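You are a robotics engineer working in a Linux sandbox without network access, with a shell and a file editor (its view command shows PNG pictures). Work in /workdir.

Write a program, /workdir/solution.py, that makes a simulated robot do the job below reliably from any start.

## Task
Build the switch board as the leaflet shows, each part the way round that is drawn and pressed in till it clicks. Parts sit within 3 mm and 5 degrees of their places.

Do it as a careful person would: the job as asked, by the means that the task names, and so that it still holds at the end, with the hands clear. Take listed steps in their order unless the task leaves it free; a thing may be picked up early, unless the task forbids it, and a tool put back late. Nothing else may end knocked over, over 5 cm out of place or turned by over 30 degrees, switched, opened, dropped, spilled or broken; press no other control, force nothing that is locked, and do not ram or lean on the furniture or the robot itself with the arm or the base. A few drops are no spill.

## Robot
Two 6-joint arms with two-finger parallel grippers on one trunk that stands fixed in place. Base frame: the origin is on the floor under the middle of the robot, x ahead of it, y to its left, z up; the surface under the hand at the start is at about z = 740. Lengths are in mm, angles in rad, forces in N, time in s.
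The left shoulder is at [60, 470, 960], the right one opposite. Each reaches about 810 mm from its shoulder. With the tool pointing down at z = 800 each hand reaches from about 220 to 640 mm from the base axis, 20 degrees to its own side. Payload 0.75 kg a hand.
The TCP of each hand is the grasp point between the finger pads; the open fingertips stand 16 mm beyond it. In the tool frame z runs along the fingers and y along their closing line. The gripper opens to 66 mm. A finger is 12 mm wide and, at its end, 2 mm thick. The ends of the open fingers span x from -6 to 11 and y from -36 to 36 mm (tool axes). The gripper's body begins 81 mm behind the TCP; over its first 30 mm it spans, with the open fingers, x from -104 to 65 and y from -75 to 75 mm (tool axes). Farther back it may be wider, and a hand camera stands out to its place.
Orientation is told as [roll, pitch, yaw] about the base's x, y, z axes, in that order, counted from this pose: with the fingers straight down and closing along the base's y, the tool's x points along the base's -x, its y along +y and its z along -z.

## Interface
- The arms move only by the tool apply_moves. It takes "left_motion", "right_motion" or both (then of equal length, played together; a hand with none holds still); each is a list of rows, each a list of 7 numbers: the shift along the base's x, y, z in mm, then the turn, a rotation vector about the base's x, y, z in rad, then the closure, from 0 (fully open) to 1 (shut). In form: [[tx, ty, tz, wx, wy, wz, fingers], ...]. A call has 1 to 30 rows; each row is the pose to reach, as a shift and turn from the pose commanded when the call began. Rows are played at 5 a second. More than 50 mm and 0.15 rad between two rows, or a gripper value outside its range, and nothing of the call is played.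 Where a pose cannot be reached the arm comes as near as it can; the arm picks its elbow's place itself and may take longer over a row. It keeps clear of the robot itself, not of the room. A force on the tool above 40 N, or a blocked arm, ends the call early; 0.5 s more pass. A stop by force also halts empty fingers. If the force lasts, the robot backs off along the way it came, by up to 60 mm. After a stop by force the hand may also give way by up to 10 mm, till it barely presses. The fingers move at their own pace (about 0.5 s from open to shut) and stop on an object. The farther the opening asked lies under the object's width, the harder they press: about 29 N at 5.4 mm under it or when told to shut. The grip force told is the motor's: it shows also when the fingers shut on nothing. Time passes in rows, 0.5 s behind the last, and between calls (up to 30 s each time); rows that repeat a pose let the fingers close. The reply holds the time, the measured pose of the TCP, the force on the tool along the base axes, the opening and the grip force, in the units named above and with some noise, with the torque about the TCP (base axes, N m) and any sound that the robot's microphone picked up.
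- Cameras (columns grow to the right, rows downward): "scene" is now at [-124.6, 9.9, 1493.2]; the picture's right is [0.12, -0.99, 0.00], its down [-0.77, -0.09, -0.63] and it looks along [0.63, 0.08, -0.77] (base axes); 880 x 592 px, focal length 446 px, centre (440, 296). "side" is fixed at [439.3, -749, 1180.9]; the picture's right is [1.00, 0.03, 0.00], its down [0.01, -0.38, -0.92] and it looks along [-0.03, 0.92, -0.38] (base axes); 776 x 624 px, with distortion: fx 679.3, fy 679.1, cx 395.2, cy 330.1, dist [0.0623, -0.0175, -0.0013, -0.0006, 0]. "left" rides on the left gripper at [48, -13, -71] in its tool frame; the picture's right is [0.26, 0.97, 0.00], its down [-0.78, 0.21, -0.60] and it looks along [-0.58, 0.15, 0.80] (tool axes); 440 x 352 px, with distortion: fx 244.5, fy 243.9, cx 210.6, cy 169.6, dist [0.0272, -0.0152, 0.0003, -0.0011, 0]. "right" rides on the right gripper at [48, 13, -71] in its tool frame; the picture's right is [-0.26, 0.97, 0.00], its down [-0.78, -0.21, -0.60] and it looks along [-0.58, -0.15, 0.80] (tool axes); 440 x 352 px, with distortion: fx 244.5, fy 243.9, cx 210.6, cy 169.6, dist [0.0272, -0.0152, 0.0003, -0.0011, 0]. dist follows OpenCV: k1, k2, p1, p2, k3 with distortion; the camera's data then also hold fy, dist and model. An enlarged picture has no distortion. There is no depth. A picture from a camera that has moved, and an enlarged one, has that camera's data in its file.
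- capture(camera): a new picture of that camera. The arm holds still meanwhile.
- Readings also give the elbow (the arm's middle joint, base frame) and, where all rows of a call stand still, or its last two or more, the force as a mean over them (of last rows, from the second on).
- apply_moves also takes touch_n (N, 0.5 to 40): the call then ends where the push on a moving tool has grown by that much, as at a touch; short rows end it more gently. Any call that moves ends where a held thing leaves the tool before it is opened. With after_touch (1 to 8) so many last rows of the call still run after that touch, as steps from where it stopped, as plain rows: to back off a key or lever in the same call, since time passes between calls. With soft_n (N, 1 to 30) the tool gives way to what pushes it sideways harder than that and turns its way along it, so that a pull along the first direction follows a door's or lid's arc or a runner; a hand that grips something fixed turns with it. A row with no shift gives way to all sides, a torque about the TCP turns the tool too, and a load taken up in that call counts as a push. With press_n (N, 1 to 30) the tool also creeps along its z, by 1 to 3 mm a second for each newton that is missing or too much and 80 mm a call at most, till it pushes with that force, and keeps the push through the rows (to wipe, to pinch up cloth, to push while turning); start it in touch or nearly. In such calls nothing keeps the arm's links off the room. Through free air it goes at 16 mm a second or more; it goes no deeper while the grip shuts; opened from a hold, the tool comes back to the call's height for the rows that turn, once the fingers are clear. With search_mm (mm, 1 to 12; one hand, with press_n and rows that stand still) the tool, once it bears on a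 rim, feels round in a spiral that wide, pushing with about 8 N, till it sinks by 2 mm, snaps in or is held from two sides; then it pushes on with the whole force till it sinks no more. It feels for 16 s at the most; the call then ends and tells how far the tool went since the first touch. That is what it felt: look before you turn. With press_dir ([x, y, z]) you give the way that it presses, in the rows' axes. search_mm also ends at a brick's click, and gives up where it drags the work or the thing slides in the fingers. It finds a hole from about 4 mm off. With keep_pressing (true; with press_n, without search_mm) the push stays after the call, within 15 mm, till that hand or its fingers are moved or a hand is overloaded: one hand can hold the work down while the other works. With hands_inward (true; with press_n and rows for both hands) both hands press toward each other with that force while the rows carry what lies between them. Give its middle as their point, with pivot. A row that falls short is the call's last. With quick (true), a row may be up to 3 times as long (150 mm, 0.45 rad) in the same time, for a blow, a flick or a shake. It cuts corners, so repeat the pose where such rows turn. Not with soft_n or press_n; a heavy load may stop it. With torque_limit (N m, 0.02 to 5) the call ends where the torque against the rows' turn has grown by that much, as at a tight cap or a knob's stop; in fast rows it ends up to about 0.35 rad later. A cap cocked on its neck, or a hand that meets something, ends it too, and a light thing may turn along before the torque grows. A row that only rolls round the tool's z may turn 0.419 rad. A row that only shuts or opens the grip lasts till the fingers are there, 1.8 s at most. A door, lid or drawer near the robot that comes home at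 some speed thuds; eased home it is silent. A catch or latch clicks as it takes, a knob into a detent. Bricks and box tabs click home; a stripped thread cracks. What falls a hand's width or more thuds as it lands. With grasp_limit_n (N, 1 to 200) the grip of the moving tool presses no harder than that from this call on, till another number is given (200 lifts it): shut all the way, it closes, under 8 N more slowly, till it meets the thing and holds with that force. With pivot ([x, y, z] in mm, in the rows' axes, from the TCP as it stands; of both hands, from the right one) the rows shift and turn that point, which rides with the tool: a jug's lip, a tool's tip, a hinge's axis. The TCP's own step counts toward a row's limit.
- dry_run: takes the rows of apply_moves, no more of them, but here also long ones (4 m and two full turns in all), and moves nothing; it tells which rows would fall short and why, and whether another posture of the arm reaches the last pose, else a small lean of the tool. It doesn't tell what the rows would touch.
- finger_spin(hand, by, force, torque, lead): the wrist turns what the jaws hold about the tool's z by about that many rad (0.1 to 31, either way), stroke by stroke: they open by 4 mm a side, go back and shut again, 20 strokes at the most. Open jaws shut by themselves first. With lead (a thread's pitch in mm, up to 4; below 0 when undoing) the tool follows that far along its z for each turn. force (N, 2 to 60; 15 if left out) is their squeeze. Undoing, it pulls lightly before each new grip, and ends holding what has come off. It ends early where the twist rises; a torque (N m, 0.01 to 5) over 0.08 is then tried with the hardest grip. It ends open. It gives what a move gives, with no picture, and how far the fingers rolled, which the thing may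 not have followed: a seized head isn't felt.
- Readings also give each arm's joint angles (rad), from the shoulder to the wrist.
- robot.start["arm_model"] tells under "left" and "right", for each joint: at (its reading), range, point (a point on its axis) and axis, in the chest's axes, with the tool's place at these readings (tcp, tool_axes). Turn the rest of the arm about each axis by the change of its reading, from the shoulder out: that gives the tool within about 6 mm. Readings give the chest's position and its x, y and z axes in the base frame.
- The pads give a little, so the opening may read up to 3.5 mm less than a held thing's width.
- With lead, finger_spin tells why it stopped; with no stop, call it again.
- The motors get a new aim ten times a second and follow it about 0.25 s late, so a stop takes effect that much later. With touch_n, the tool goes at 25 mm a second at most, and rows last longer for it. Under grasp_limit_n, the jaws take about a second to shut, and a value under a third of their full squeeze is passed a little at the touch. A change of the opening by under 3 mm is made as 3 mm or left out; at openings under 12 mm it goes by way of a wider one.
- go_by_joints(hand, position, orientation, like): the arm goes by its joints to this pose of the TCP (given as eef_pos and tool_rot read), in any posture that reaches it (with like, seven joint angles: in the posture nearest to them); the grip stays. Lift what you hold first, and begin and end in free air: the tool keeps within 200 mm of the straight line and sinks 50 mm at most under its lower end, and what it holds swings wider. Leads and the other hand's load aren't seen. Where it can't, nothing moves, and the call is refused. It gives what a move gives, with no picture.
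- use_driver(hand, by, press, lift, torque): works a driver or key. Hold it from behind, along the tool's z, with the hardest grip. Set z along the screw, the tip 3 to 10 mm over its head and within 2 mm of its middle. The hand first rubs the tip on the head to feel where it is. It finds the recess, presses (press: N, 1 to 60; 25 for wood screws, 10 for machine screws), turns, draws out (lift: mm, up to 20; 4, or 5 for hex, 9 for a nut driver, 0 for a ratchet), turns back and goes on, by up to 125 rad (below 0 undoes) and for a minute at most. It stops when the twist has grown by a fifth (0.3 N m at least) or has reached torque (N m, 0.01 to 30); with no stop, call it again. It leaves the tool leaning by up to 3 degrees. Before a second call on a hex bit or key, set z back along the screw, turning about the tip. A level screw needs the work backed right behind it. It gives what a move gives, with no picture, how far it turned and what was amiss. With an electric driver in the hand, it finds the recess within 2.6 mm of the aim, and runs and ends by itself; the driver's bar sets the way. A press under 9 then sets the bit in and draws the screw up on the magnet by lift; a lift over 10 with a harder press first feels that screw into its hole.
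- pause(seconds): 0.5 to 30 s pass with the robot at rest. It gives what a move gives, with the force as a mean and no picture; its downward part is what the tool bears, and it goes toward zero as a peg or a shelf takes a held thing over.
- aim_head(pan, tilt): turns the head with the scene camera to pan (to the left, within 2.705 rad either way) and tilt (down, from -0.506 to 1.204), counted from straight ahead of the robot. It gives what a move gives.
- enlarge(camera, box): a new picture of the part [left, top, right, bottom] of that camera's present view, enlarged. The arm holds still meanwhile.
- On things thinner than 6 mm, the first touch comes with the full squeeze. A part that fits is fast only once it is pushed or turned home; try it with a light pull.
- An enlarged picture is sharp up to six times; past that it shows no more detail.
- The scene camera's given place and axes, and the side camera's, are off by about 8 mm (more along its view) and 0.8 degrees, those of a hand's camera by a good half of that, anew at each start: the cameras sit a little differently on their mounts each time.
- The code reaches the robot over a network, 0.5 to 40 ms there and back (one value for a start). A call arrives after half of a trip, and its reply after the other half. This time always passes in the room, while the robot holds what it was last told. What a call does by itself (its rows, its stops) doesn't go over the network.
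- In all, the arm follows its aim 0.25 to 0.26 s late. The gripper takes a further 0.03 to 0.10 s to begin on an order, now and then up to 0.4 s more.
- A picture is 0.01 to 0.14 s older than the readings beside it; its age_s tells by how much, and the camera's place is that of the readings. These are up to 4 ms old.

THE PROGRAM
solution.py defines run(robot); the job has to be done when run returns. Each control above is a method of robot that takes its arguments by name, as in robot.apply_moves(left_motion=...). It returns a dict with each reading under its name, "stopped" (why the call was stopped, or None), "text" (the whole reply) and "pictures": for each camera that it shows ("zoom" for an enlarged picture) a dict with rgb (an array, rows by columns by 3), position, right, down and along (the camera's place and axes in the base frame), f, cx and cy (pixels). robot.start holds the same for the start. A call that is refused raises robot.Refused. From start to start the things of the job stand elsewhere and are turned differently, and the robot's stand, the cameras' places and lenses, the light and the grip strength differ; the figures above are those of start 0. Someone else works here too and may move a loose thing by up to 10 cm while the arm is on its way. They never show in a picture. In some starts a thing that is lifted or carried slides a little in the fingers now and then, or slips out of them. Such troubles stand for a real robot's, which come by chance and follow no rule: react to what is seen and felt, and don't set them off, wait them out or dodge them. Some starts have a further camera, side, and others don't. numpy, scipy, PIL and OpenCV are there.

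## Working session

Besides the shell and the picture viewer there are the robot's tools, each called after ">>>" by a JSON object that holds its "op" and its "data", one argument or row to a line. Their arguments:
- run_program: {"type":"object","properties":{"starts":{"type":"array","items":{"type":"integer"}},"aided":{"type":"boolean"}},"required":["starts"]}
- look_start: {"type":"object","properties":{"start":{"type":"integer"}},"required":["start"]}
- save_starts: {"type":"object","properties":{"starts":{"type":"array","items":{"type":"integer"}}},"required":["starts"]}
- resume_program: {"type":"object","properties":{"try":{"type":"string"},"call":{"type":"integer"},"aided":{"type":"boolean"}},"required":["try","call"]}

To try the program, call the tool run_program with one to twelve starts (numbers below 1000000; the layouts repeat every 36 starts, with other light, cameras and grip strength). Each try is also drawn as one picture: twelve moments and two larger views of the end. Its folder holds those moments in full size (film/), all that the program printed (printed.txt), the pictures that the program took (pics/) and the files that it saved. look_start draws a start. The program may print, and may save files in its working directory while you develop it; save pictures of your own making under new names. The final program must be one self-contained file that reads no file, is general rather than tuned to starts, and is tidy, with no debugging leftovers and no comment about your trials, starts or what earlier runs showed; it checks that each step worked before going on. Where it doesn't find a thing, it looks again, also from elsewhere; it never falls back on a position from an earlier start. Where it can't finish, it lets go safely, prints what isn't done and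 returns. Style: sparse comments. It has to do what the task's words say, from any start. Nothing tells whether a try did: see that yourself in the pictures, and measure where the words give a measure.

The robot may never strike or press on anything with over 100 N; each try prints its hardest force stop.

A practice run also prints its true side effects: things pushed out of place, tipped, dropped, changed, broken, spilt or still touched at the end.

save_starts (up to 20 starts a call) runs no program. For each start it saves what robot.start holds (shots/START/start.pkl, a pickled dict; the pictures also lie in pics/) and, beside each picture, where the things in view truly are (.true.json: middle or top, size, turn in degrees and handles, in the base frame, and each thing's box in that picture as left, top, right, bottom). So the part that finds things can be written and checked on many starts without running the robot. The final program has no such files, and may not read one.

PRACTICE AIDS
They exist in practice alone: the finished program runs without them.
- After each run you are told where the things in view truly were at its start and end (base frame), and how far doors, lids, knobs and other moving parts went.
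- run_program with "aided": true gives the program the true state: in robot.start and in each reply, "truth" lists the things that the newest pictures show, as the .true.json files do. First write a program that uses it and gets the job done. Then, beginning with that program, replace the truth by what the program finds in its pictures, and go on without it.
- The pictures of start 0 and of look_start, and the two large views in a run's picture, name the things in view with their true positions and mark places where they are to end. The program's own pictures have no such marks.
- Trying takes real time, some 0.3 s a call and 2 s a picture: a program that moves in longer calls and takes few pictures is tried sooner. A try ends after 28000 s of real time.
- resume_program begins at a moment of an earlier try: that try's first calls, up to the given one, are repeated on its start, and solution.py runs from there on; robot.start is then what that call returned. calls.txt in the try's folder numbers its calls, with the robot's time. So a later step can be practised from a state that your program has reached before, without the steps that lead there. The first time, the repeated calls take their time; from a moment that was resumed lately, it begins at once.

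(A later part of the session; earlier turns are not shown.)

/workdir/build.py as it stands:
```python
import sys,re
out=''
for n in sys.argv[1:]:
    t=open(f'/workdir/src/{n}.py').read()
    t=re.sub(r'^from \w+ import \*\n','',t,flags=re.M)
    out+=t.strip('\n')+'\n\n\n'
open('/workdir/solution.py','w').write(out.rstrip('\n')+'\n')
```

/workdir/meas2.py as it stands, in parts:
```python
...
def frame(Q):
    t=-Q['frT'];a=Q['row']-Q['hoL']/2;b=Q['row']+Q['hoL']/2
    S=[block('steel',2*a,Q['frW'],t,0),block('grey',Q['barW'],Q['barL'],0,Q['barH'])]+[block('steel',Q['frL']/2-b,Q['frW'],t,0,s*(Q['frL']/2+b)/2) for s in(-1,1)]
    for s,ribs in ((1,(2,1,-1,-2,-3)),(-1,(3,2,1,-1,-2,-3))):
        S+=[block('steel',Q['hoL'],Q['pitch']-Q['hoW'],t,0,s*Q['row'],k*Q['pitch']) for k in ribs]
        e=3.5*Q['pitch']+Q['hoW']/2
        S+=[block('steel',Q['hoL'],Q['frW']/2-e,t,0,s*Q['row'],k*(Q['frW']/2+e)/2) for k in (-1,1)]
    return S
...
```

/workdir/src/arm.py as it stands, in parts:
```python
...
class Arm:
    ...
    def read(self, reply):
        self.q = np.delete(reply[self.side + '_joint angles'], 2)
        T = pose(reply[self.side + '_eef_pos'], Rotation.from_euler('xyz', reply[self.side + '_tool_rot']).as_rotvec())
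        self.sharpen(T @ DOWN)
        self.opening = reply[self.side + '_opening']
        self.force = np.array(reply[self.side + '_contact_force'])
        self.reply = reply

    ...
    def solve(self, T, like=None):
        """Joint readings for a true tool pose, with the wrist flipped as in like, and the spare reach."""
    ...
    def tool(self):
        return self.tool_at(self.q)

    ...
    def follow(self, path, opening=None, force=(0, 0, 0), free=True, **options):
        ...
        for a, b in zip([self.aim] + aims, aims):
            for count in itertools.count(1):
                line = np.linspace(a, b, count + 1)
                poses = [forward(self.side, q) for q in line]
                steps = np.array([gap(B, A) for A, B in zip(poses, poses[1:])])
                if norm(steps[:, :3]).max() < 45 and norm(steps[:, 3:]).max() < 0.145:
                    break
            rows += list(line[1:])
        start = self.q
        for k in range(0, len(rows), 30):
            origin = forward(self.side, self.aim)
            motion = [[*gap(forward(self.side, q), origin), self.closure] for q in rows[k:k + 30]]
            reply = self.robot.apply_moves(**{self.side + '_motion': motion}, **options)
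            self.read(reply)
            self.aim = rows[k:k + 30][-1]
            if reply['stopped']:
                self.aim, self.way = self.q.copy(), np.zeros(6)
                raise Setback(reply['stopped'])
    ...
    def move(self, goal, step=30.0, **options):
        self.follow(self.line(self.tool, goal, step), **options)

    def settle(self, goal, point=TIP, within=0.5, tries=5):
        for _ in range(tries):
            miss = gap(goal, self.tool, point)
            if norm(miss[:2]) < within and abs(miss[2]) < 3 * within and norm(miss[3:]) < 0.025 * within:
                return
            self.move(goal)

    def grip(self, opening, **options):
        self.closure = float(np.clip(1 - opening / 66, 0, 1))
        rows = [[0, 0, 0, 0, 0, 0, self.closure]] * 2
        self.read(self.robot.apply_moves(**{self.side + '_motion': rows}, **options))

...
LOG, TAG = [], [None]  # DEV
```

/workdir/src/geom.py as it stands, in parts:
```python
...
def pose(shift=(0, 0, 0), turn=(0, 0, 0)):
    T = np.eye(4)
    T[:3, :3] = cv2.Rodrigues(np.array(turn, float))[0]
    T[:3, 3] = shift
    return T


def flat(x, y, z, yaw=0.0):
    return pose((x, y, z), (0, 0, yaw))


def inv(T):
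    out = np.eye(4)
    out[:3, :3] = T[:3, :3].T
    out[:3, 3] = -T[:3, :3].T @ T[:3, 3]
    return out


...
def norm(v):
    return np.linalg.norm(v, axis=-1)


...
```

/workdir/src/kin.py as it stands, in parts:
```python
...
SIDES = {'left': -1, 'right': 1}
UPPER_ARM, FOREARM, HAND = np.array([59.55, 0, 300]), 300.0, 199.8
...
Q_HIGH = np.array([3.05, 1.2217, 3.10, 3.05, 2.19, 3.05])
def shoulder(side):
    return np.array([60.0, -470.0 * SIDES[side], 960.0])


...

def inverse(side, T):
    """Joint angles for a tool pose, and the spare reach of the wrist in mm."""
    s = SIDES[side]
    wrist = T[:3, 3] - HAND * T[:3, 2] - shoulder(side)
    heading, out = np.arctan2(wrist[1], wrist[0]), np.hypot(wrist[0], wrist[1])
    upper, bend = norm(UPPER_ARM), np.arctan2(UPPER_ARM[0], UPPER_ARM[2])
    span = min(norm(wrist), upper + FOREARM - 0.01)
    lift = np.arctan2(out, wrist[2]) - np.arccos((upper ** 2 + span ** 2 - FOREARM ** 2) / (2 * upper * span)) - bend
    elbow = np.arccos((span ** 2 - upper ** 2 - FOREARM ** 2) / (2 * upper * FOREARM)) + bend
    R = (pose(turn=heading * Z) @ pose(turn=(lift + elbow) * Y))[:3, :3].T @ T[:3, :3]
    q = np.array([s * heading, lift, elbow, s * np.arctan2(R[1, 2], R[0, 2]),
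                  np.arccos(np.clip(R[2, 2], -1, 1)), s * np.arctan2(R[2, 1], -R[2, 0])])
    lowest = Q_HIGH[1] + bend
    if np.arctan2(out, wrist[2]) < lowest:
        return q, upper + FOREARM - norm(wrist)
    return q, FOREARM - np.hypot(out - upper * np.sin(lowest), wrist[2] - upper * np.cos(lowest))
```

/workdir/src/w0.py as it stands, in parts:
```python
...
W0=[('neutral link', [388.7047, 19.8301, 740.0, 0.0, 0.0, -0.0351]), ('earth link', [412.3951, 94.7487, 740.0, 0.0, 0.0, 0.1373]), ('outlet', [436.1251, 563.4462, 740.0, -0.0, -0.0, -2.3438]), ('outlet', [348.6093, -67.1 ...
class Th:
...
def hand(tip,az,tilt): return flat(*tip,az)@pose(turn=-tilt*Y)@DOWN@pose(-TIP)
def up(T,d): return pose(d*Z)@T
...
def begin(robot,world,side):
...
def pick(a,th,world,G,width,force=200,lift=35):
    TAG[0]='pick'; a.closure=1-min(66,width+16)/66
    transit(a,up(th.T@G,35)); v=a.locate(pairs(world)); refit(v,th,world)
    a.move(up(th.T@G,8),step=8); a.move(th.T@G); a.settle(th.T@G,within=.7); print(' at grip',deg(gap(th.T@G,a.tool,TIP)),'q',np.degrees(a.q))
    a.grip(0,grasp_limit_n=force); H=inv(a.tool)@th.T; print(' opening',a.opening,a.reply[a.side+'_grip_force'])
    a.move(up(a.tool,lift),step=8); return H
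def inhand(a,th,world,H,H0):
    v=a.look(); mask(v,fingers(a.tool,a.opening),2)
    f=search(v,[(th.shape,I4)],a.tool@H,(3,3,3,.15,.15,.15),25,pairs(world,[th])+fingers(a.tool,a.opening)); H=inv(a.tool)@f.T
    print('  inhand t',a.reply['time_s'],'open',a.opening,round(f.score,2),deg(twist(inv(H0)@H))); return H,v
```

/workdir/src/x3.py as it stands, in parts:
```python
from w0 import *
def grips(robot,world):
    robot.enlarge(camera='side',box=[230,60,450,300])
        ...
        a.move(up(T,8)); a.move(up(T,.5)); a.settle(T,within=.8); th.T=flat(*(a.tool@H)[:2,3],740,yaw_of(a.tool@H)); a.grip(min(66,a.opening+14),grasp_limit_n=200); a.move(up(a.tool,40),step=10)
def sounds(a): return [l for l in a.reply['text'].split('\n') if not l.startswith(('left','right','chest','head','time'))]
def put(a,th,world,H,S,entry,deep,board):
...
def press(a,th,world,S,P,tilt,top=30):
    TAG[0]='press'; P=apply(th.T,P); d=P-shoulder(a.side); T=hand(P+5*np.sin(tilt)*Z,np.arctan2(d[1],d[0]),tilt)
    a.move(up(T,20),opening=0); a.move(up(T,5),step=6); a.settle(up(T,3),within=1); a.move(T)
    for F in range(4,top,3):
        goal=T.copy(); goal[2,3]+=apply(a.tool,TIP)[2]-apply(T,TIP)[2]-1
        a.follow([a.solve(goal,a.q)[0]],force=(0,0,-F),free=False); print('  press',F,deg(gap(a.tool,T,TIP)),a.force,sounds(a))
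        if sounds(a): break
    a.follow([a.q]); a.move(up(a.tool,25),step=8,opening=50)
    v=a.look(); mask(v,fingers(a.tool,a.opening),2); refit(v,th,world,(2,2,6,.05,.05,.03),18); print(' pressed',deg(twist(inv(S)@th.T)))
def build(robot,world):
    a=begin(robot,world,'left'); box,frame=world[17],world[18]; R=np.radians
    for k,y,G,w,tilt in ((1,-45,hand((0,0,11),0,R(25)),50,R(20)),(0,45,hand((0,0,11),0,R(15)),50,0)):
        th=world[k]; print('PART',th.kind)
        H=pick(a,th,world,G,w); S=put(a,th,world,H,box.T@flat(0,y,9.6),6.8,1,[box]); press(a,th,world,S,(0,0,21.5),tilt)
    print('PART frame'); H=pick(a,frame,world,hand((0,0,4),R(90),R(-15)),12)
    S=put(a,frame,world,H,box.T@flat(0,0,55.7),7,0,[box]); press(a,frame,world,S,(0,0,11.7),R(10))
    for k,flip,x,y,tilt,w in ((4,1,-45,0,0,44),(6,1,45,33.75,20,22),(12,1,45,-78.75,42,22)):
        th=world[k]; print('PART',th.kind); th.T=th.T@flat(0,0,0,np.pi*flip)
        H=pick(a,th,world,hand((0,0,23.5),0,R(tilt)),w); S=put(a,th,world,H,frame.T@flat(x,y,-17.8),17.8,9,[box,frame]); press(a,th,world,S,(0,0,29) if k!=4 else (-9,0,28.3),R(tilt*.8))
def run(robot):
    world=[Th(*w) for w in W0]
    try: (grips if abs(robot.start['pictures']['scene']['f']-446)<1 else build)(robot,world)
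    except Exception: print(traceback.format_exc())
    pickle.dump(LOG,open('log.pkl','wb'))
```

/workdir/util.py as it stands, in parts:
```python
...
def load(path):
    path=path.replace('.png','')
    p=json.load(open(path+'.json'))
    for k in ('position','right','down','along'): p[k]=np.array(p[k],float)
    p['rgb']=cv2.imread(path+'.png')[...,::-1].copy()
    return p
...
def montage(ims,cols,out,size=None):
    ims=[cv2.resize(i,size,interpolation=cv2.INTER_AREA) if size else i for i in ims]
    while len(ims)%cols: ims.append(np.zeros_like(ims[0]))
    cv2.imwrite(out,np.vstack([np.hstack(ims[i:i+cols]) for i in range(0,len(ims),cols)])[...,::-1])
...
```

View /workdir/tmp/a.png

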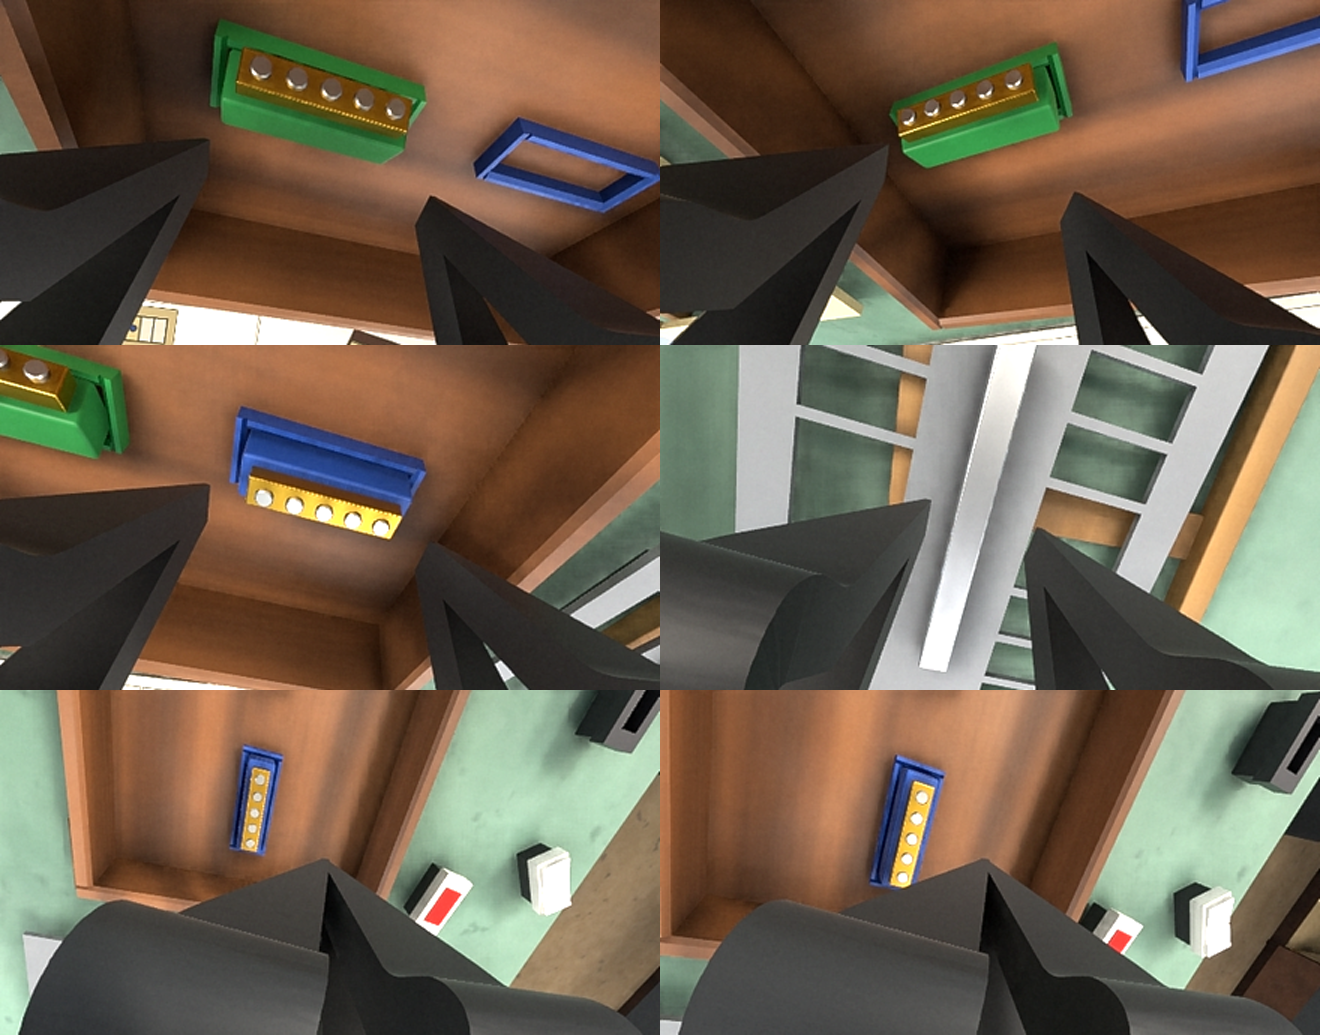

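```bash
cd /workdir && python3 - <<'E'
t=open('src/arm.py').read()
t=t.replace('''        start = self.q
''','''        last = norm(steps[-1, :3]) + 200 * norm(steps[-1, 3:])
        rows += rows[-1:] * (4 if last > 12 else 2 if last > 2 else 1)
        start = self.q
''')
open('src/arm.py','w').write(t)
t=open('src/kin.py').read()
t=t[:t.index('def inverse')]+'''def inverse(side, T):
    """Joint angles for a tool pose, and the spare reach of the wrist in mm."""
    s = SIDES[side]
    wrist = T[:3, 3] - HAND * T[:3, 2] - shoulder(side)
    heading, out, high = np.arctan2(wrist[1], wrist[0]), np.hypot(wrist[0], wrist[1]), wrist[2]
    upper, bend = norm(UPPER_ARM), np.arctan2(UPPER_ARM[0], UPPER_ARM[2])
    elbow_out, elbow_high = upper * np.sin(Q_HIGH[1] + bend), upper * np.cos(Q_HIGH[1] + bend)
    if high > 2 * elbow_high:
        limit = np.sqrt(max((upper + FOREARM) ** 2 - high ** 2, 1))
    else:
        limit = elbow_out + np.sqrt(max(FOREARM ** 2 - (high - elbow_high) ** 2, 1))
    spare, out = limit - out, min(out, limit - 0.3)
    span = np.clip(np.hypot(out, high), 10, upper + FOREARM - 0.01)
    lift = np.arctan2(out, high) - np.arccos((upper ** 2 + span ** 2 - FOREARM ** 2) / (2 * upper * span)) - bend
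    elbow = np.arccos((span ** 2 - upper ** 2 - FOREARM ** 2) / (2 * upper * FOREARM)) + bend
    R = (pose(turn=heading * Z) @ pose(turn=(lift + elbow) * Y))[:3, :3].T @ T[:3, :3]
    return np.array([s * heading, lift, elbow, s * np.arctan2(R[1, 2], R[0, 2]),
                     np.arccos(np.clip(R[2, 2], -1, 1)), s * np.arctan2(R[2, 1], -R[2, 0])]), spare
'''
open('src/kin.py','w').write(t)
t=open('src/x3.py').read()
a=t.index('def sounds'); b=t.index('def build')
open('src/x4.py','w').write('from w0 import *\n'+t[a:b].replace("for F in range(4,top,3)","for F in range(3,top,3)").replace("top=30","top=25")+'''
R=np.radians
def turned(a,th,G):
    if th.kind=='knob':
        d=th.T[:3,3]-shoulder(a.side); th.T=flat(*th.T[:3,3],np.arctan2(d[1],d[0]))
    else: th.T=max((th.T,th.T@flat(0,0,0,np.pi)),key=lambda T:a.solve(T@G)[1])
def build(robot,world):
    a=begin(robot,world,'left'); box,frame=world[17],world[18]
    print('PART frame'); H=pick(a,frame,world,hand((0,0,3),R(90),R(-7)),12)
    S=put(a,frame,world,H,box.T@flat(0,0,55.7),7,-3,[box]); press(a,frame,world,S,(0,0,11.7),R(15))
    for k,x,y,z,G,tilt,w,entry,deep,P in ((4,-45,0,-17.8,hand((0,0,22.5),0,0),0,44,17.8,7,(-9,0,28.3)),
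        (11,45,-56.25,-17.8,hand((0,0,24),0,R(35)),30,22,17.8,7,(0,0,28.5)),
        (12,45,-78.75,-17.8,hand((1,-2,23),R(-64),R(45)),35,48,17.8,10,(0,0,29.6)),
        (16,45,-56.25,2.7,hand((0,0,14),0,R(35)),30,14,8,1,(0,0,18.7)),
        (15,-45,0,10.5,hand((0,0,8),0,R(45)),10,29,10,0,(0,0,13.5))):
        th=world[k]; print('PART',th.kind); turned(a,th,G); S=frame.T@flat(x,y,z,R(-60) if k==15 else 0)
        try:
            H=pick(a,th,world,G,w); S=put(a,th,world,H,S,entry,deep,[box,frame]+[t for t in world if t is not th and t.T[2,3]>770 and t is not frame]); press(a,th,world,S,P,R(tilt))
        except Setback as e: print(e); a.move(up(a.tool,30))
        robot.enlarge(camera='side',box=[420,260,620,420])
def droop(robot,world):
    for side,k,Gs in (('left',18,((hand((0,-50,4),R(90),R(45)),12),(hand((0,-25,4),R(90),R(45)),12))),
                      ('right',19,((hand((0,0,-4),R(90),R(15)),44),(hand((0,-45,-2),R(90),R(45)),44),(hand((0,-83.4,-3),0,R(30)),45)))):
        a=begin(robot,world,side); th=world[k]
        for G,w in Gs:
            print('TEST',th.kind,G[:3,3]); home=th.T
            H=H0=pick(a,th,world,G,w,lift=25); TAG[0]='hold'
            for i in range(3):
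                H,v=inhand(a,th,world,H,H0)
                if i<2: a.read(robot.pause(seconds=6))
            T=home@inv(H); a.move(up(T,8)); a.move(T); a.settle(T,within=.8); th.T=a.tool@H; a.grip(min(66,a.opening+14)); a.move(up(a.tool,60),step=10)
        a.move(up(a.tool,100)); robot.start.update({k:v for k,v in a.reply.items() if k!='pictures'})
        for s in SIDES: robot.start['pictures'][s]=robot.capture(camera=s)['pictures'][s]
def run(robot):
    world=[Th(*w) for w in W0]
    try: (build if abs(robot.start['pictures']['scene']['f']-446)<1 else droop)(robot,world)
    except Exception: print(traceback.format_exc())
    pickle.dump(LOG,open('log.pkl','wb')); print(' '*1500)
''')
E
python3 build.py geom track parts kin arm w0 x4
```

```text
(no output)
```

>>> {"op": "run_program", "data": {
  "starts": [0,36]
}}

```text
start 0: the program ran to its end; ended at 348 s after 252 calls; force stops 1, the hardest at 40 N; side effects: none; picture: runs/010_start0/film.png
truly, at the start (base frame, mm): neutral link middle [389.0, 20.0, 751.0], turned -92.0 degrees; earth link middle [412.0, 95.0, 751.0], turned -82.0 degrees; grid frame middle [589.0, 385.0, 758.0], turned 176.0 degrees; three-pin outlet middle [436.0, 563.0, 754.0], turned 136.0 degrees; three-pin outlet middle [349.0, -67.0, 754.0], turned 42.0 degrees; fan regulator middle [351.0, 433.0, 759.0], turned 107.0 degrees; light switch middle [507.0, 570.0, 756.0], turned 126.0 degrees; light switch middle [344.0, 191.0, 756.0], turned 39.0 degrees; light switch middle [343.0, 4.0, 756.0], turned -168.0 degrees; light switch middle [448.0, -13.0, 756.0], turned -108.0 degrees; light switch middle [381.0, -232.0, 756.0], turned 132.0 degrees; light switch middle [372.0, -182.0, 756.0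], turned -92.0 degrees; fuse base middle [363.0, 83.0, 754.0], turned -177.0 degrees; neon indicator middle [420.0, 221.0, 754.0], turned -11.0 degrees; bell push middle [454.0, -89.0, 756.0], turned 132.0 degrees; aerial outlet middle [430.0, 427.0, 757.0], turned -34.0 degrees
truly, at the end (base frame, mm): neutral link middle [389.0, 20.0, 751.0], turned -92.0 degrees; earth link middle [412.0, 95.0, 751.0], turned -82.0 degrees; grid frame middle [563.0, 140.0, 800.0], turned -83.0 degrees; three-pin outlet middle [436.0, 563.0, 754.0], turned 136.0 degrees; three-pin outlet middle [348.0, -67.0, 754.0], turned 42.0 degrees; fan regulator middle [519.0, 134.0, 799.0], turned -83.0 degrees; light switch middle [507.0, 570.0, 756.0], turned 126.0 degrees; light switch middle [344.0, 191.0, 756.0], turned 39.0 degrees; light switch middle [343.0, 4.0, 756.0], turned -168.0 degrees; light switch middle [448.0, -13.0, 756.0], turned -108.0 degrees; light switch middle [381.0, -232.0, 756.0], turned 132.0 degrees; light switch middle [372.0, -182.0, 756.0], turned -92.0 degrees; fuse base middle [431.0, 192.0, 750.0], turned -34.0 degrees; neon indicator middle [357.0, 217.0, 754.0], turned -138.0 degrees; bell push middle [435.0, -70.0, 751.0], turned 128.0 degrees; aerial outlet middle [430.0, 427.0, 757.0], turned -34.0 degrees
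d t 322.1 open 27.0 0.73 [-1.5 -2.4  1.4 -2.  -2.3 -1.2]
 board 0.1 [-0.   0.7  0.4  0.1  0.2  0.3]
  down 12.0 [-0.5 -2.7 13.8 -0.  -0.  -0.2] [-11.2   6.9   4.7] ['stops so far: 1, the hardest at 40 N']
  down 9.0 [ 1.4 -0.  13.4  0.2 -0.5  0.1] [-10.1   4.    7.8] ['stops so far: 1, the hardest at 40 N']
  down 6.0 [ 2.4  1.2 13.4  0.3 -0.8  0.2] [-12.    5.3   9.9] ['stops so far: 1, the hardest at 40 N']
  down 3.0 [ 2.6  1.6 13.1  0.4 -0.8  0.2] [-9.5  5.7 11.6] ['stops so far: 1, the hardest at 40 N']
  down 0.0 [ 3.3  2.1 13.1  0.4 -1.1  0.3] [-7.9  4.2 14.8] ['stops so far: 1, the hardest at 40 N']
  inhand t 328.7 open 26.8 0.65 [-3.1 -2.5  3.4 -1.6 -7.6 -3.6]
['stops so far: 1, the hardest at 40 N']
 fit knob 0.4 [  3.4   1.1 -11.    0.7   5.5  -0.8]
 rests [ 5.9  3.   4.6  1.8 -0.8 -2.8]
  press 3 [-2.6  2.5 -2.4  0.7  0.7 -0.2] [-6.5  3.7  3.1] ['stops so far: 1, the hardest at 40 N']
 fit knob 0.47 [ 1.4 -1.4  0.1 -0.4  2.  -0.5]
 pressed [ 7.2  1.5  4.7  1.5  1.2 -3.3]

start 36: the program ran to its end; ended at 256 s after 140 calls; force stops 0; side effects: none; picture: runs/010_start36/film.png
truly, at the start (base frame, mm): neutral link middle [389.0, 20.0, 751.0], turned -92.0 degrees; earth link middle [412.0, 95.0, 751.0], turned -82.0 degrees; grid frame middle [589.0, 385.0, 758.0], turned 176.0 degrees; three-pin outlet middle [436.0, 563.0, 754.0], turned 136.0 degrees; three-pin outlet middle [349.0, -67.0, 754.0], turned 42.0 degrees; fan regulator middle [352.0, 433.0, 759.0], turned 107.0 degrees; light switch middle [507.0, 570.0, 756.0], turned 126.0 degrees; light switch middle [344.0, 191.0, 756.0], turned 39.0 degrees; light switch middle [343.0, 4.0, 756.0], turned -168.0 degrees; light switch middle [448.0, -13.0, 756.0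], turned -108.0 degrees; light switch middle [381.0, -232.0, 756.0], turned 132.0 degrees; light switch middle [372.0, -182.0, 756.0], turned -92.0 degrees; fuse base middle [363.0, 83.0, 754.0], turned -177.0 degrees; neon indicator middle [420.0, 221.0, 754.0], turned -11.0 degrees; bell push middle [454.0, -89.0, 756.0], turned 132.0 degrees; aerial outlet middle [430.0, 427.0, 757.0], turned -34.0 degrees
truly, at the end (base frame, mm): neutral link middle [389.0, 20.0, 751.0], turned -92.0 degrees; earth link middle [412.0, 95.0, 751.0], turned -82.0 degrees; grid frame middle [587.0, 383.0, 758.0], turned 176.0 degrees; three-pin outlet middle [436.0, 563.0, 754.0], turned 136.0 degrees; three-pin outlet middle [349.0, -67.0, 754.0], turned 42.0 degrees; fan regulator middle [352.0, 433.0, 759.0], turned 107.0 degrees; light switch middle [507.0, 570.0, 756.0], turned 126.0 degrees; light switch middle [344.0, 191.0, 756.0], turned 39.0 degrees; light switch middle [343.0, 4.0, 756.0], turned -168.0 degrees; light switch middle [448.0, -13.0, 756.0], turned -108.0 degrees; light switch middle [381.0, -232.0, 756.0], turned 132.0 degrees; light switch middle [372.0, -182.0, 756.0], turned -92.0 degrees; fuse base middle [363.0, 83.0, 754.0], turned -177.0 degrees; neon indicator middle [420.0, 221.0, 754.0], turned -11.0 degrees; bell push middle [454.0, -89.0, 756.0], turned 132.0 degrees; aerial outlet middle [430.0, 428.0, 757.0], turned -35.0 degrees
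 146.9 open 0.0 0.86 [ 4.4  1.6  2.3  0.3 -0.9  0.3]
  inhand t 153.6 open 0.0 0.85 [ 3.1  2.3 -1.2  0.  -0.6  0.4]
  inhand t 160.3 open 0.0 0.84 [ 2.   2.1 -3.8 -0.1 -0.4  0.4]
TEST cover [ -0.  -54.1  11.9]
locate right 0.7 [ -4.2  -6.4 -13.4]
 fit cover 0.92 [ 0.   2.   5.1  0.  -0.6 -0. ]
 at grip [-0.9  0.9  0.4 -0.   0.   0.2] q [  14.7   56.7   65.9   51.9   58.1 -102.6]
 opening 42.6 32.8
  inhand t 190.0 open 42.6 0.68 [ 1.9 -1.7 -0.7 -0.1 -0.  -0.1]
  inhand t 196.7 open 42.6 0.64 [ 1.9 -1.7 -0.8 -0.1 -0.  -0.1]
  inhand t 203.5 open 42.6 0.64 [ 1.9 -1.7 -0.8 -0.2 -0.  -0.1]
TEST cover [ -5.2 -83.4  12.7]
locate right 0.91 [ 4.6 -7.6 -5.1]
 fit cover 0.91 [-1.7  4.1  4.   0.1 -0.5 -0.6]
 at grip [-0.2 -0.2 -0.3  0.4 -0.3 -0. ] q [ 31.4  43.4  85.9 -35.8  29.1  61.9]
 opening 43.9 32.8
  inhand t 227.5 open 43.9 0.79 [-2.   0.1  0.   0.3 -0.1  0. ]
  inhand t 234.2 open 43.9 0.79 [-2.   0.2  0.   0.3 -0.1  0. ]
  inhand t 240.9 open 43.9 0.78 [-2.   0.1 -0.   0.3 -0.1  0. ]
```

```bash
cd /workdir; cat runs/010_start0/printed.txt; echo; cat runs/010_start36/printed.txt
```

```text
cal True
locate left 0.44 [-1.4 -5.  -0.3]
locate left 0.56 [-0.4 -0.3  0.2]
locate left 0.51 [-0.2 -0.8  0.7]
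locate left 0.57 [-0.2  0.   0.1]
PART frame
locate left 0.7 [-2.   1.4 -1.9]
 fit frame 0.7 [-0.1  0.1  0.  -0.  -0.1  0. ]
 at grip [ 0.3 -0.   1.6 -0.   0.1  0.2] q [ 7.9 57.9 50.8  2.8 79.9  0.1]
 opening 11.1 28.7
locate left 0.55 [-2.3 -0.1  1.5]
  inhand t 29.3 open 11.1 0.62 [-0.1 -0.  -0.2 -0.   0.2 -0. ]
  inhand t 38.4 open 11.1 0.67 [-0.2 -0.1 -0.3  0.  -0.  -0.1]
 board 0.0 [0. 0. 0. 0. 0. 0.]
  down 9.0 [-3.  -1.3  7.8  0.2  0.  -0.2] [ 4.2 -2.8  2.9] []
  down 6.0 [-1.2  2.4  6.8  0.4  0.4 -0.1] [-24.4  12.5  -0.7] []
  down 3.0 [-0.2  1.2  4.8  0.2  0.1 -0.2] [-0.2  0.2  3.3] []
  down 0.0 [-0.  -0.   3.5  0.1 -0.  -0.1] [ 2.7 -2.1  4.9] []
  down -3.0 [-0.4 -0.4  1.1  0.1  0.1 -0.1] [-8.5  5.8  4.5] []
  inhand t 44.8 open 11.1 0.63 [-0.1 -0.  -0.3 -0.  -0.1 -0. ]
[]
 fit frame 0.68 [ 0.  -0.2 -0.2 -0.1 -0.3 -0.1]
 rests [ 0.1 -0.5  1.1 -0.1 -0.4 -0.1]
  press 3 [-1.   0.4  0.5  0.1 -0.1 -0.2] [ 3.4 -1.9 -3.6] []
  press 6 [-1.4  0.7  0.4 -0.1  0.2  0.1] [-7.8  3.1  8.9] []
  press 9 [-1.7  1.1  0.4 -0.   0.3  0.1] [-9.   4.  10.6] []
  press 12 [-1.5  1.2  0.3  0.1  0.1  0.1] [10.9 -5.8 17.5] []
  press 15 [-1.5  1.3 -0.   0.2 -0.  -0. ] [ 16.1 -10.4  21. ] []
  press 18 [-2.2  1.6 -0.6  0.3  0.  -0.4] [ 18.9 -12.   19.1] ['heard: snap']
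 fit frame 0.68 [ 0.5  1.  -1.   0.2  0.4  0. ]
 pressed [ 0.7  0.5  0.1  0.1 -0.  -0.1]
PART regulator
locate left 0.63 [ 0.  -0.1 -0.3]
 fit regulator 0.62 [-0.1  0.   0.1  0.1  0.3 -0.1]
 at grip [ 0.1 -0.1 -2.  -0.1 -0.2  0.2] q [   7.    15.4  131.7    0.6   35.6 -158.9]
 opening 43.2 29.4
locate left 0.66 [ 0.3 -0.5 -0.1]
  inhand t 88.3 open 43.2 0.42 [-2.4 -1.6 -1.2 -2.8  6.1 -0.5]
  inhand t 96.6 open 43.2 0.5 [ 0.3 -0.5 -0.4 -0.5 -0.6 -0.1]
 board 0.64 [-0.   0.2 -0.  -0.1  0.   0.1]
  down 19.8 [-0.7  1.7 19.1  0.   0.4  0.4] [-20.7  12.9  -0.6] []
  down 16.8 [ 0.1 -0.9 17.4 -0.1 -0.1  0.1] [-14.7  10.3   2.4] []
  down 13.8 [ 1.1 -0.8 17.3 -0.1 -0.3 -0.2] [-1.  -0.7  7.9] []
  down 10.8 [ 1.2 -0.8 17.2 -0.2 -0.3 -0.2] [-6.2  2.2  9.5] []
  down 7.800000000000001 [ 1.3 -0.8 17.  -0.2 -0.3 -0.2] [ 9.5 -7.2 16.9] []
  inhand t 103.1 open 43.2 0.49 [-0.9 -0.6  0.6 -0.6  1.7 -0.4]
[]
 fit regulator 0.8 [ -0.2   0.7 -15.5   0.   -1.2   0.7]
 rests [-0.7 -0.5  2.5 -0.2  0.8  0.3]
  press 3 [-0.6  0.1 -1.1  0.  -0.   0.2] [-1.6  2.7  6.6] []
  press 6 [-0.6  0.  -1.1  0.1 -0.   0.1] [ 1.1 -0.1 10.3] []
  press 9 [-0.2 -0.2 -1.4 -0.3 -0.  -0.1] [10.7 -9.3 15.9] []
  press 12 [-0.5  0.1 -1.5  0.1 -0.2 -0.1] [ 1.7 -0.7 14.8] []
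  press 15 [-0.5  0.4 -2.4 -0.4  0.1  0.3] [10.7 -8.8 17.3] ['heard: snap']
 fit regulator 0.64 [ 6.1  1.1  0.2  0.7 -3.2 -1.4]
 pressed [ 5.4  0.6  2.6  0.4 -2.4 -1.2]
PART fuse base
locate left 0.45 [ 0.9  1.3 -0.3]
 fit fuse base 0.48 [ 0.7 -0.1 -0.2  0.2 -0.2  0.2]
 at grip [ 0.1  0.4  0.1 -0.1  0.1  0. ] q [  41.2   33.6  108.    65.8   29.  -105.1]
 opening 20.5 29.0
locate left 0.67 [-0.7  0.9 -5.3]
  inhand t 142.1 open 20.5 0.5 [ 0.1 -0.3  0.3 -0.6  0.2 -0.4]
  inhand t 149.4 open 20.5 0.5 [ 0.6 -0.   0.1 -0.3  0.2 -0.4]
 board 0.32 [-2.4  0.4  3.   0.1 -0.9 -1. ]
  down 19.8 [ 2.2  1.3 21.1 -0.1 -0.3 -0. ] [ 21.  -19.9  -4.5] []
  down 16.8 [-0.1  1.  17.7  0.3  0.   0.1] [-16.   15.9   3.7] []
  down 13.8 [ 0.6 -1.3 18.  -0.1 -0.3 -0.2] [ 2.1 -1.1  8.3] []
  down 10.8 [ 2.  -2.1 17.6 -0.2 -0.8 -0.4] [ 6.5 -8.4 11.7] []
  down 7.800000000000001 [ 2.5 -2.1 17.7 -0.4 -0.8 -0.3] [-7.9  5.4 11.7] []
  inhand t 156.0 open 20.5 0.52 [ 0.5  0.   0.1 -0.2  0.6 -0.4]
[]
 fit fuse base 0.16 [-3.  -1.5  2.7  1.   3.7 -0.6]
 rests [-1.  -3.5 20.6  0.7  3.3 -0.8]
  press 3 [-0.5  7.  -7.1  0.6  1.   0.3] [-15.   11.    2.4] []
  press 6 [ 1.2  5.7 -9.1  0.5  0.3  0.5] [2.6 0.6 8.8] []
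  press 9 [ 1.2  5.7 -9.3  0.5  0.3  0.4] [ 5.8  0.3 12.4] []
  press 12 [ 1.5  5.9 -9.5  0.5  0.2  0.4] [ 2.9  1.3 12.8] []
  press 15 [ 1.4  7.1 -9.5  0.6  0.3  0.4] [ 21.6 -11.7  16.4] []
  press 18 [  2.4  12.4 -10.3   0.9   0.6   0.6] [ 24.8 -10.8  21. ] []
  press 21 [  1.3  14.3 -12.9   1.1   0.9   0.8] [23.9 -9.6 21.5] []
stopped in row 3 (left hand): the force on the tool passed its limit at 40 N (the readings are from after the stop); the commanded pose is now the measured one
PART neon
locate left 0.58 [0.7 2.1 1. ]
 fit neon 0.0 [0. 0. 0. 0. 0. 0.]
 at grip [-0.9 -0.9 -1.1 -0.   0.1 -0.5] q [ 51.8  33.  117.1 -80.6  43.8 134.1]
 opening 0.0 22.7
locate left 0.33 [ 1.4 -1.7 -3.9]
  inhand t 212.6 open 0.0 0.17 [-1.5 -1.8 -0.3  2.9  1.3  3.6]
  inhand t 220.7 open 0.0 0.22 [-5.1 -5.8 11.1  8.3  0.1  3.5]
 board 0.24 [ 1.1 -2.5  0.2 -1.9  0.6  1.2]
  down 19.8 [ 0.3 -0.9 21.4 -0.3 -0.1  0.4] [ 2.6 -1.3  3.1] ['stops so far: 1, the hardest at 40 N']
  down 16.8 [-1.8  0.9 14.6  0.4  0.1 -0.2] [-17.5   7.2   4.4] ['stops so far: 1, the hardest at 40 N']
  down 13.8 [-1.4  1.3 12.1  0.2  0.2 -0. ] [-14.2   6.6   6. ] ['stops so far: 1, the hardest at 40 N']
  down 10.8 [-0.8  0.7 10.8 -0.   0.  -0. ] [-11.2   6.4   6.4] ['stops so far: 1, the hardest at 40 N']
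  inhand t 225.9 open 0.0 0.13 [-11.6  -6.2  10.    7.6  -5.6   9.3]
['stops so far: 1, the hardest at 40 N']
 fit neon 0.28 [-1.7  0.6  7.6  1.8  0.9  0.6]
 rests [-10.    1.5  17.1   0.9  -4.2   6.9]
  press 3 [ -4.2   5.6 -11.6   1.5   1.4   0.2] [-13.1   9.9   1.4] ['stops so far: 1, the hardest at 40 N']
 fit neon 0.13 [ 1.6  5.8  8.2  1.5 -1.3  0.1]
 pressed [-9.7  7.2 25.5  2.4 -5.4  7. ]
PART fuse carrier
locate left 0.38 [-1.7 -0.2 -0.6]
 fit fuse carrier 0.72 [ 0.2  2.1 -0.2 -0.6 -0.  -0.2]
 at grip [0.  0.  0.  0.3 0.  0. ] q [   8.7   29.7  120.    48.4   52.3 -141.4]
 opening 12.9 29.0
locate left 0.29 [ 2.2 -4.6 -4.2]
  inhand t 267.8 open 12.9 0.29 [ 0.6 -0.1  1.1  2.8  7.2 -2.2]
  inhand t 275.8 open 12.9 0.7 [ 1.  -0.2  4.1 -0.1 21.3 -1.6]
 board 0.07 [ 1.4  1.  -0.5 -0.2  0.1  0.3]
  down 10.0 [-2.3 -0.1 10.7  0.5 -0.  -0.5] [ 3.1 -1.7  2.9] ['stops so far: 1, the hardest at 40 N']
  down 7.0 [-2.   0.4  9.9 -0.  -0.   0. ] [-12.   11.8   7.2] ['stops so far: 1, the hardest at 40 N']
  down 4.0 [ 0.1 -0.2  8.6 -0.  -0.4 -0.1] [-11.4   9.6   8.8] ['stops so far: 1, the hardest at 40 N']
  down 1.0 [ 0.5 -0.3  8.6 -0.4 -0.5  0.1] [-11.3   9.5   9.9] ['stops so far: 1, the hardest at 40 N']
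  inhand t 281.3 open 12.9 0.0 [ 1.  -0.2  4.1 -0.1 21.3 -1.6]
['stops so far: 1, the hardest at 40 N']
 fit fuse carrier 0.0 [0. 0. 0. 0. 0. 0.]
 rests [ 0.1 -0.7  8.7 -0.4 -0.5  0.1]
  press 3 [-2.6  0.3 -7.  -0.1  0.5 -0.1] [ 8.8 -6.7  5.9] ['stops so far: 1, the hardest at 40 N']
 fit fuse carrier 0.12 [ 1.6 -0.5  7.4 -0.2  0.8 -1.6]
 pressed [ 1.7 -1.2 16.1 -0.5  0.3 -1.5]
PART knob
locate left 0.56 [ 0.5 -1.4  2. ]
 fit knob 0.39 [-2.3 -0.3  0.  -0.2  0.6  6.3]
 at grip [ 1.5 -2.3  5.1 -0.6 -0.4 -0.1] q [ 59.7  68.2  44.4 -12.1  26.2  13.9]
 opening 27.0 29.2
locate left 0.21 [ 1.9  1.2 -6.4]
  inhand t 314.6 open 27.0 0.79 [-0.6 -1.8  0.4 -1.5  0.2 -1.9]
  inhand t 322.1 open 27.0 0.73 [-1.5 -2.4  1.4 -2.  -2.3 -1.2]
 board 0.1 [-0.   0.7  0.4  0.1  0.2  0.3]
  down 12.0 [-0.5 -2.7 13.8 -0.  -0.  -0.2] [-11.2   6.9   4.7] ['stops so far: 1, the hardest at 40 N']
  down 9.0 [ 1.4 -0.  13.4  0.2 -0.5  0.1] [-10.1   4.    7.8] ['stops so far: 1, the hardest at 40 N']
  down 6.0 [ 2.4  1.2 13.4  0.3 -0.8  0.2] [-12.    5.3   9.9] ['stops so far: 1, the hardest at 40 N']
  down 3.0 [ 2.6  1.6 13.1  0.4 -0.8  0.2] [-9.5  5.7 11.6] ['stops so far: 1, the hardest at 40 N']
  down 0.0 [ 3.3  2.1 13.1  0.4 -1.1  0.3] [-7.9  4.2 14.8] ['stops so far: 1, the hardest at 40 N']
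  inhand t 328.7 open 26.8 0.65 [-3.1 -2.5  3.4 -1.6 -7.6 -3.6]
['stops so far: 1, the hardest at 40 N']
 fit knob 0.4 [  3.4   1.1 -11.    0.7   5.5  -0.8]
 rests [ 5.9  3.   4.6  1.8 -0.8 -2.8]
  press 3 [-2.6  2.5 -2.4  0.7  0.7 -0.2] [-6.5  3.7  3.1] ['stops so far: 1, the hardest at 40 N']
 fit knob 0.47 [ 1.4 -1.4  0.1 -0.4  2.  -0.5]
 pressed [ 7.2  1.5  4.7  1.5  1.2 -3.3]
                                                                                                                                                                                                                                                                                                                                                                                                                                                                                                                                                                                                                                                                                                                                                                                                                                                                                                                                                                                                                                                                                                                                                                                                                                                                                                                                                                                                                                                                                                                                                            

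cal True
locate left 0.53 [-1.1 -4.7 -0.1]
locate left 0.62 [-0.9 -0.5 -0.1]
locate left 0.59 [-0.4  0.1  0.5]
locate left 0.67 [-0.5 -0.3 -0.2]
TEST frame [ -0.  -59.1  17.9]
locate left 0.7 [-0.4 -1.9  1.3]
 fit frame 0.7 [-0.5  0.3 -0.5  0.3 -0.1 -0.2]
 at grip [-3.8  5.  -3.1 -1.7  1.3  2.3] q [  11.    32.2  121.5 -170.1   22.3  171.5]
 opening 11.9 33.1
  inhand t 58.2 open 11.2 0.75 [2.3 9.9 4.7 2.  0.6 0.5]
  inhand t 65.0 open 11.2 0.74 [2.5 9.9 4.7 2.  0.7 0.3]
  inhand t 71.7 open 11.2 0.76 [2.6 9.9 4.6 1.9 0.8 0.1]
TEST frame [ -0.  -34.1  17.9]
locate left 0.67 [1.5 7.4 0.5]
 fit frame 0.74 [ 1.8  1.  -0.4  0.4  0.   0.8]
 at grip [-1.1  1.5 -1.2 -0.1  0.1  0.1] q [  11.8   33.6  115.3 -158.8   16.9  164.8]
 opening 10.9 32.2
  inhand t 93.9 open 10.9 0.75 [ 1.5 -1.4 -1.7  0.5 -0.1 -0.1]
  inhand t 100.7 open 10.9 0.73 [ 1.5 -1.4 -1.7  0.5 -0.1 -0.1]
  inhand t 107.5 open 10.9 0.73 [ 1.5 -1.4 -1.8  0.5 -0.1 -0. ]
cal True
locate right 0.87 [-0.9 -0.5 -0.4]
locate right 0.64 [ 1.1 -1.1 -0.4]
locate right 0.93 [ 0.1 -0.7  0.5]
locate right 0.95 [0.4 1.9 1.6]
TEST cover [-0.  -0.9 12.5]
locate right 0.7 [1.2 0.6 4. ]
 fit cover 0.92 [ 0.3  0.3 -0.9  0.1 -0.   0.2]
 at grip [  18.7   16.2 -214.7    0.2   -0.8    3.8] q [ 27.9  55.9  14.8  11.6 101.9 -51.8]
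 opening 0.0 25.8
  inhand t 146.9 open 0.0 0.86 [ 4.4  1.6  2.3  0.3 -0.9  0.3]
  inhand t 153.6 open 0.0 0.85 [ 3.1  2.3 -1.2  0.  -0.6  0.4]
  inhand t 160.3 open 0.0 0.84 [ 2.   2.1 -3.8 -0.1 -0.4  0.4]
TEST cover [ -0.  -54.1  11.9]
locate right 0.7 [ -4.2  -6.4 -13.4]
 fit cover 0.92 [ 0.   2.   5.1  0.  -0.6 -0. ]
 at grip [-0.9  0.9  0.4 -0.   0.   0.2] q [  14.7   56.7   65.9   51.9   58.1 -102.6]
 opening 42.6 32.8
  inhand t 190.0 open 42.6 0.68 [ 1.9 -1.7 -0.7 -0.1 -0.  -0.1]
  inhand t 196.7 open 42.6 0.64 [ 1.9 -1.7 -0.8 -0.1 -0.  -0.1]
  inhand t 203.5 open 42.6 0.64 [ 1.9 -1.7 -0.8 -0.2 -0.  -0.1]
TEST cover [ -5.2 -83.4  12.7]
locate right 0.91 [ 4.6 -7.6 -5.1]
 fit cover 0.91 [-1.7  4.1  4.   0.1 -0.5 -0.6]
 at grip [-0.2 -0.2 -0.3  0.4 -0.3 -0. ] q [ 31.4  43.4  85.9 -35.8  29.1  61.9]
 opening 43.9 32.8
  inhand t 227.5 open 43.9 0.79 [-2.   0.1  0.   0.3 -0.1  0. ]
  inhand t 234.2 open 43.9 0.79 [-2.   0.2  0.   0.3 -0.1  0. ]
  inhand t 240.9 open 43.9 0.78 [-2.   0.1 -0.   0.3 -0.1  0. ]
                                                                                                                                                                                                                                                                                                                                                                                                                                                                                                                                                                                                                                                                                                                                                                                                                                                                                                                                                                                                                                                                                                                                                                                                                                                                                                                                                                                                                             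                                                                                                                               
```

```bash
cd /workdir && python3 - <<'E'
from util import *
import glob
fs=[f for f in sorted(glob.glob('runs/010_start0/pics/*zoom.png')) if cv2.imread(f).shape[1]>500]
print(fs)
montage([load(f)['rgb'] for f in fs[:3]+fs[4:]],2,'tmp/a.png',size=(620,500))
log=pickle.load(open('runs/010_start0/log.pkl','rb'))
P=[l for l in log if 'pic' in l]
montage([P[i]['pic']['rgb'] for i in (6,8,10,13,14,16,17,19,20,21,23,33,34,35,41,42)],4,'tmp/b.png')
E
```

```text
['runs/010_start0/pics/105_zoom.png', 'runs/010_start0/pics/155_zoom.png', 'runs/010_start0/pics/203_zoom.png', 'runs/010_start0/pics/243_zoom.png', 'runs/010_start0/pics/288_zoom.png']
```

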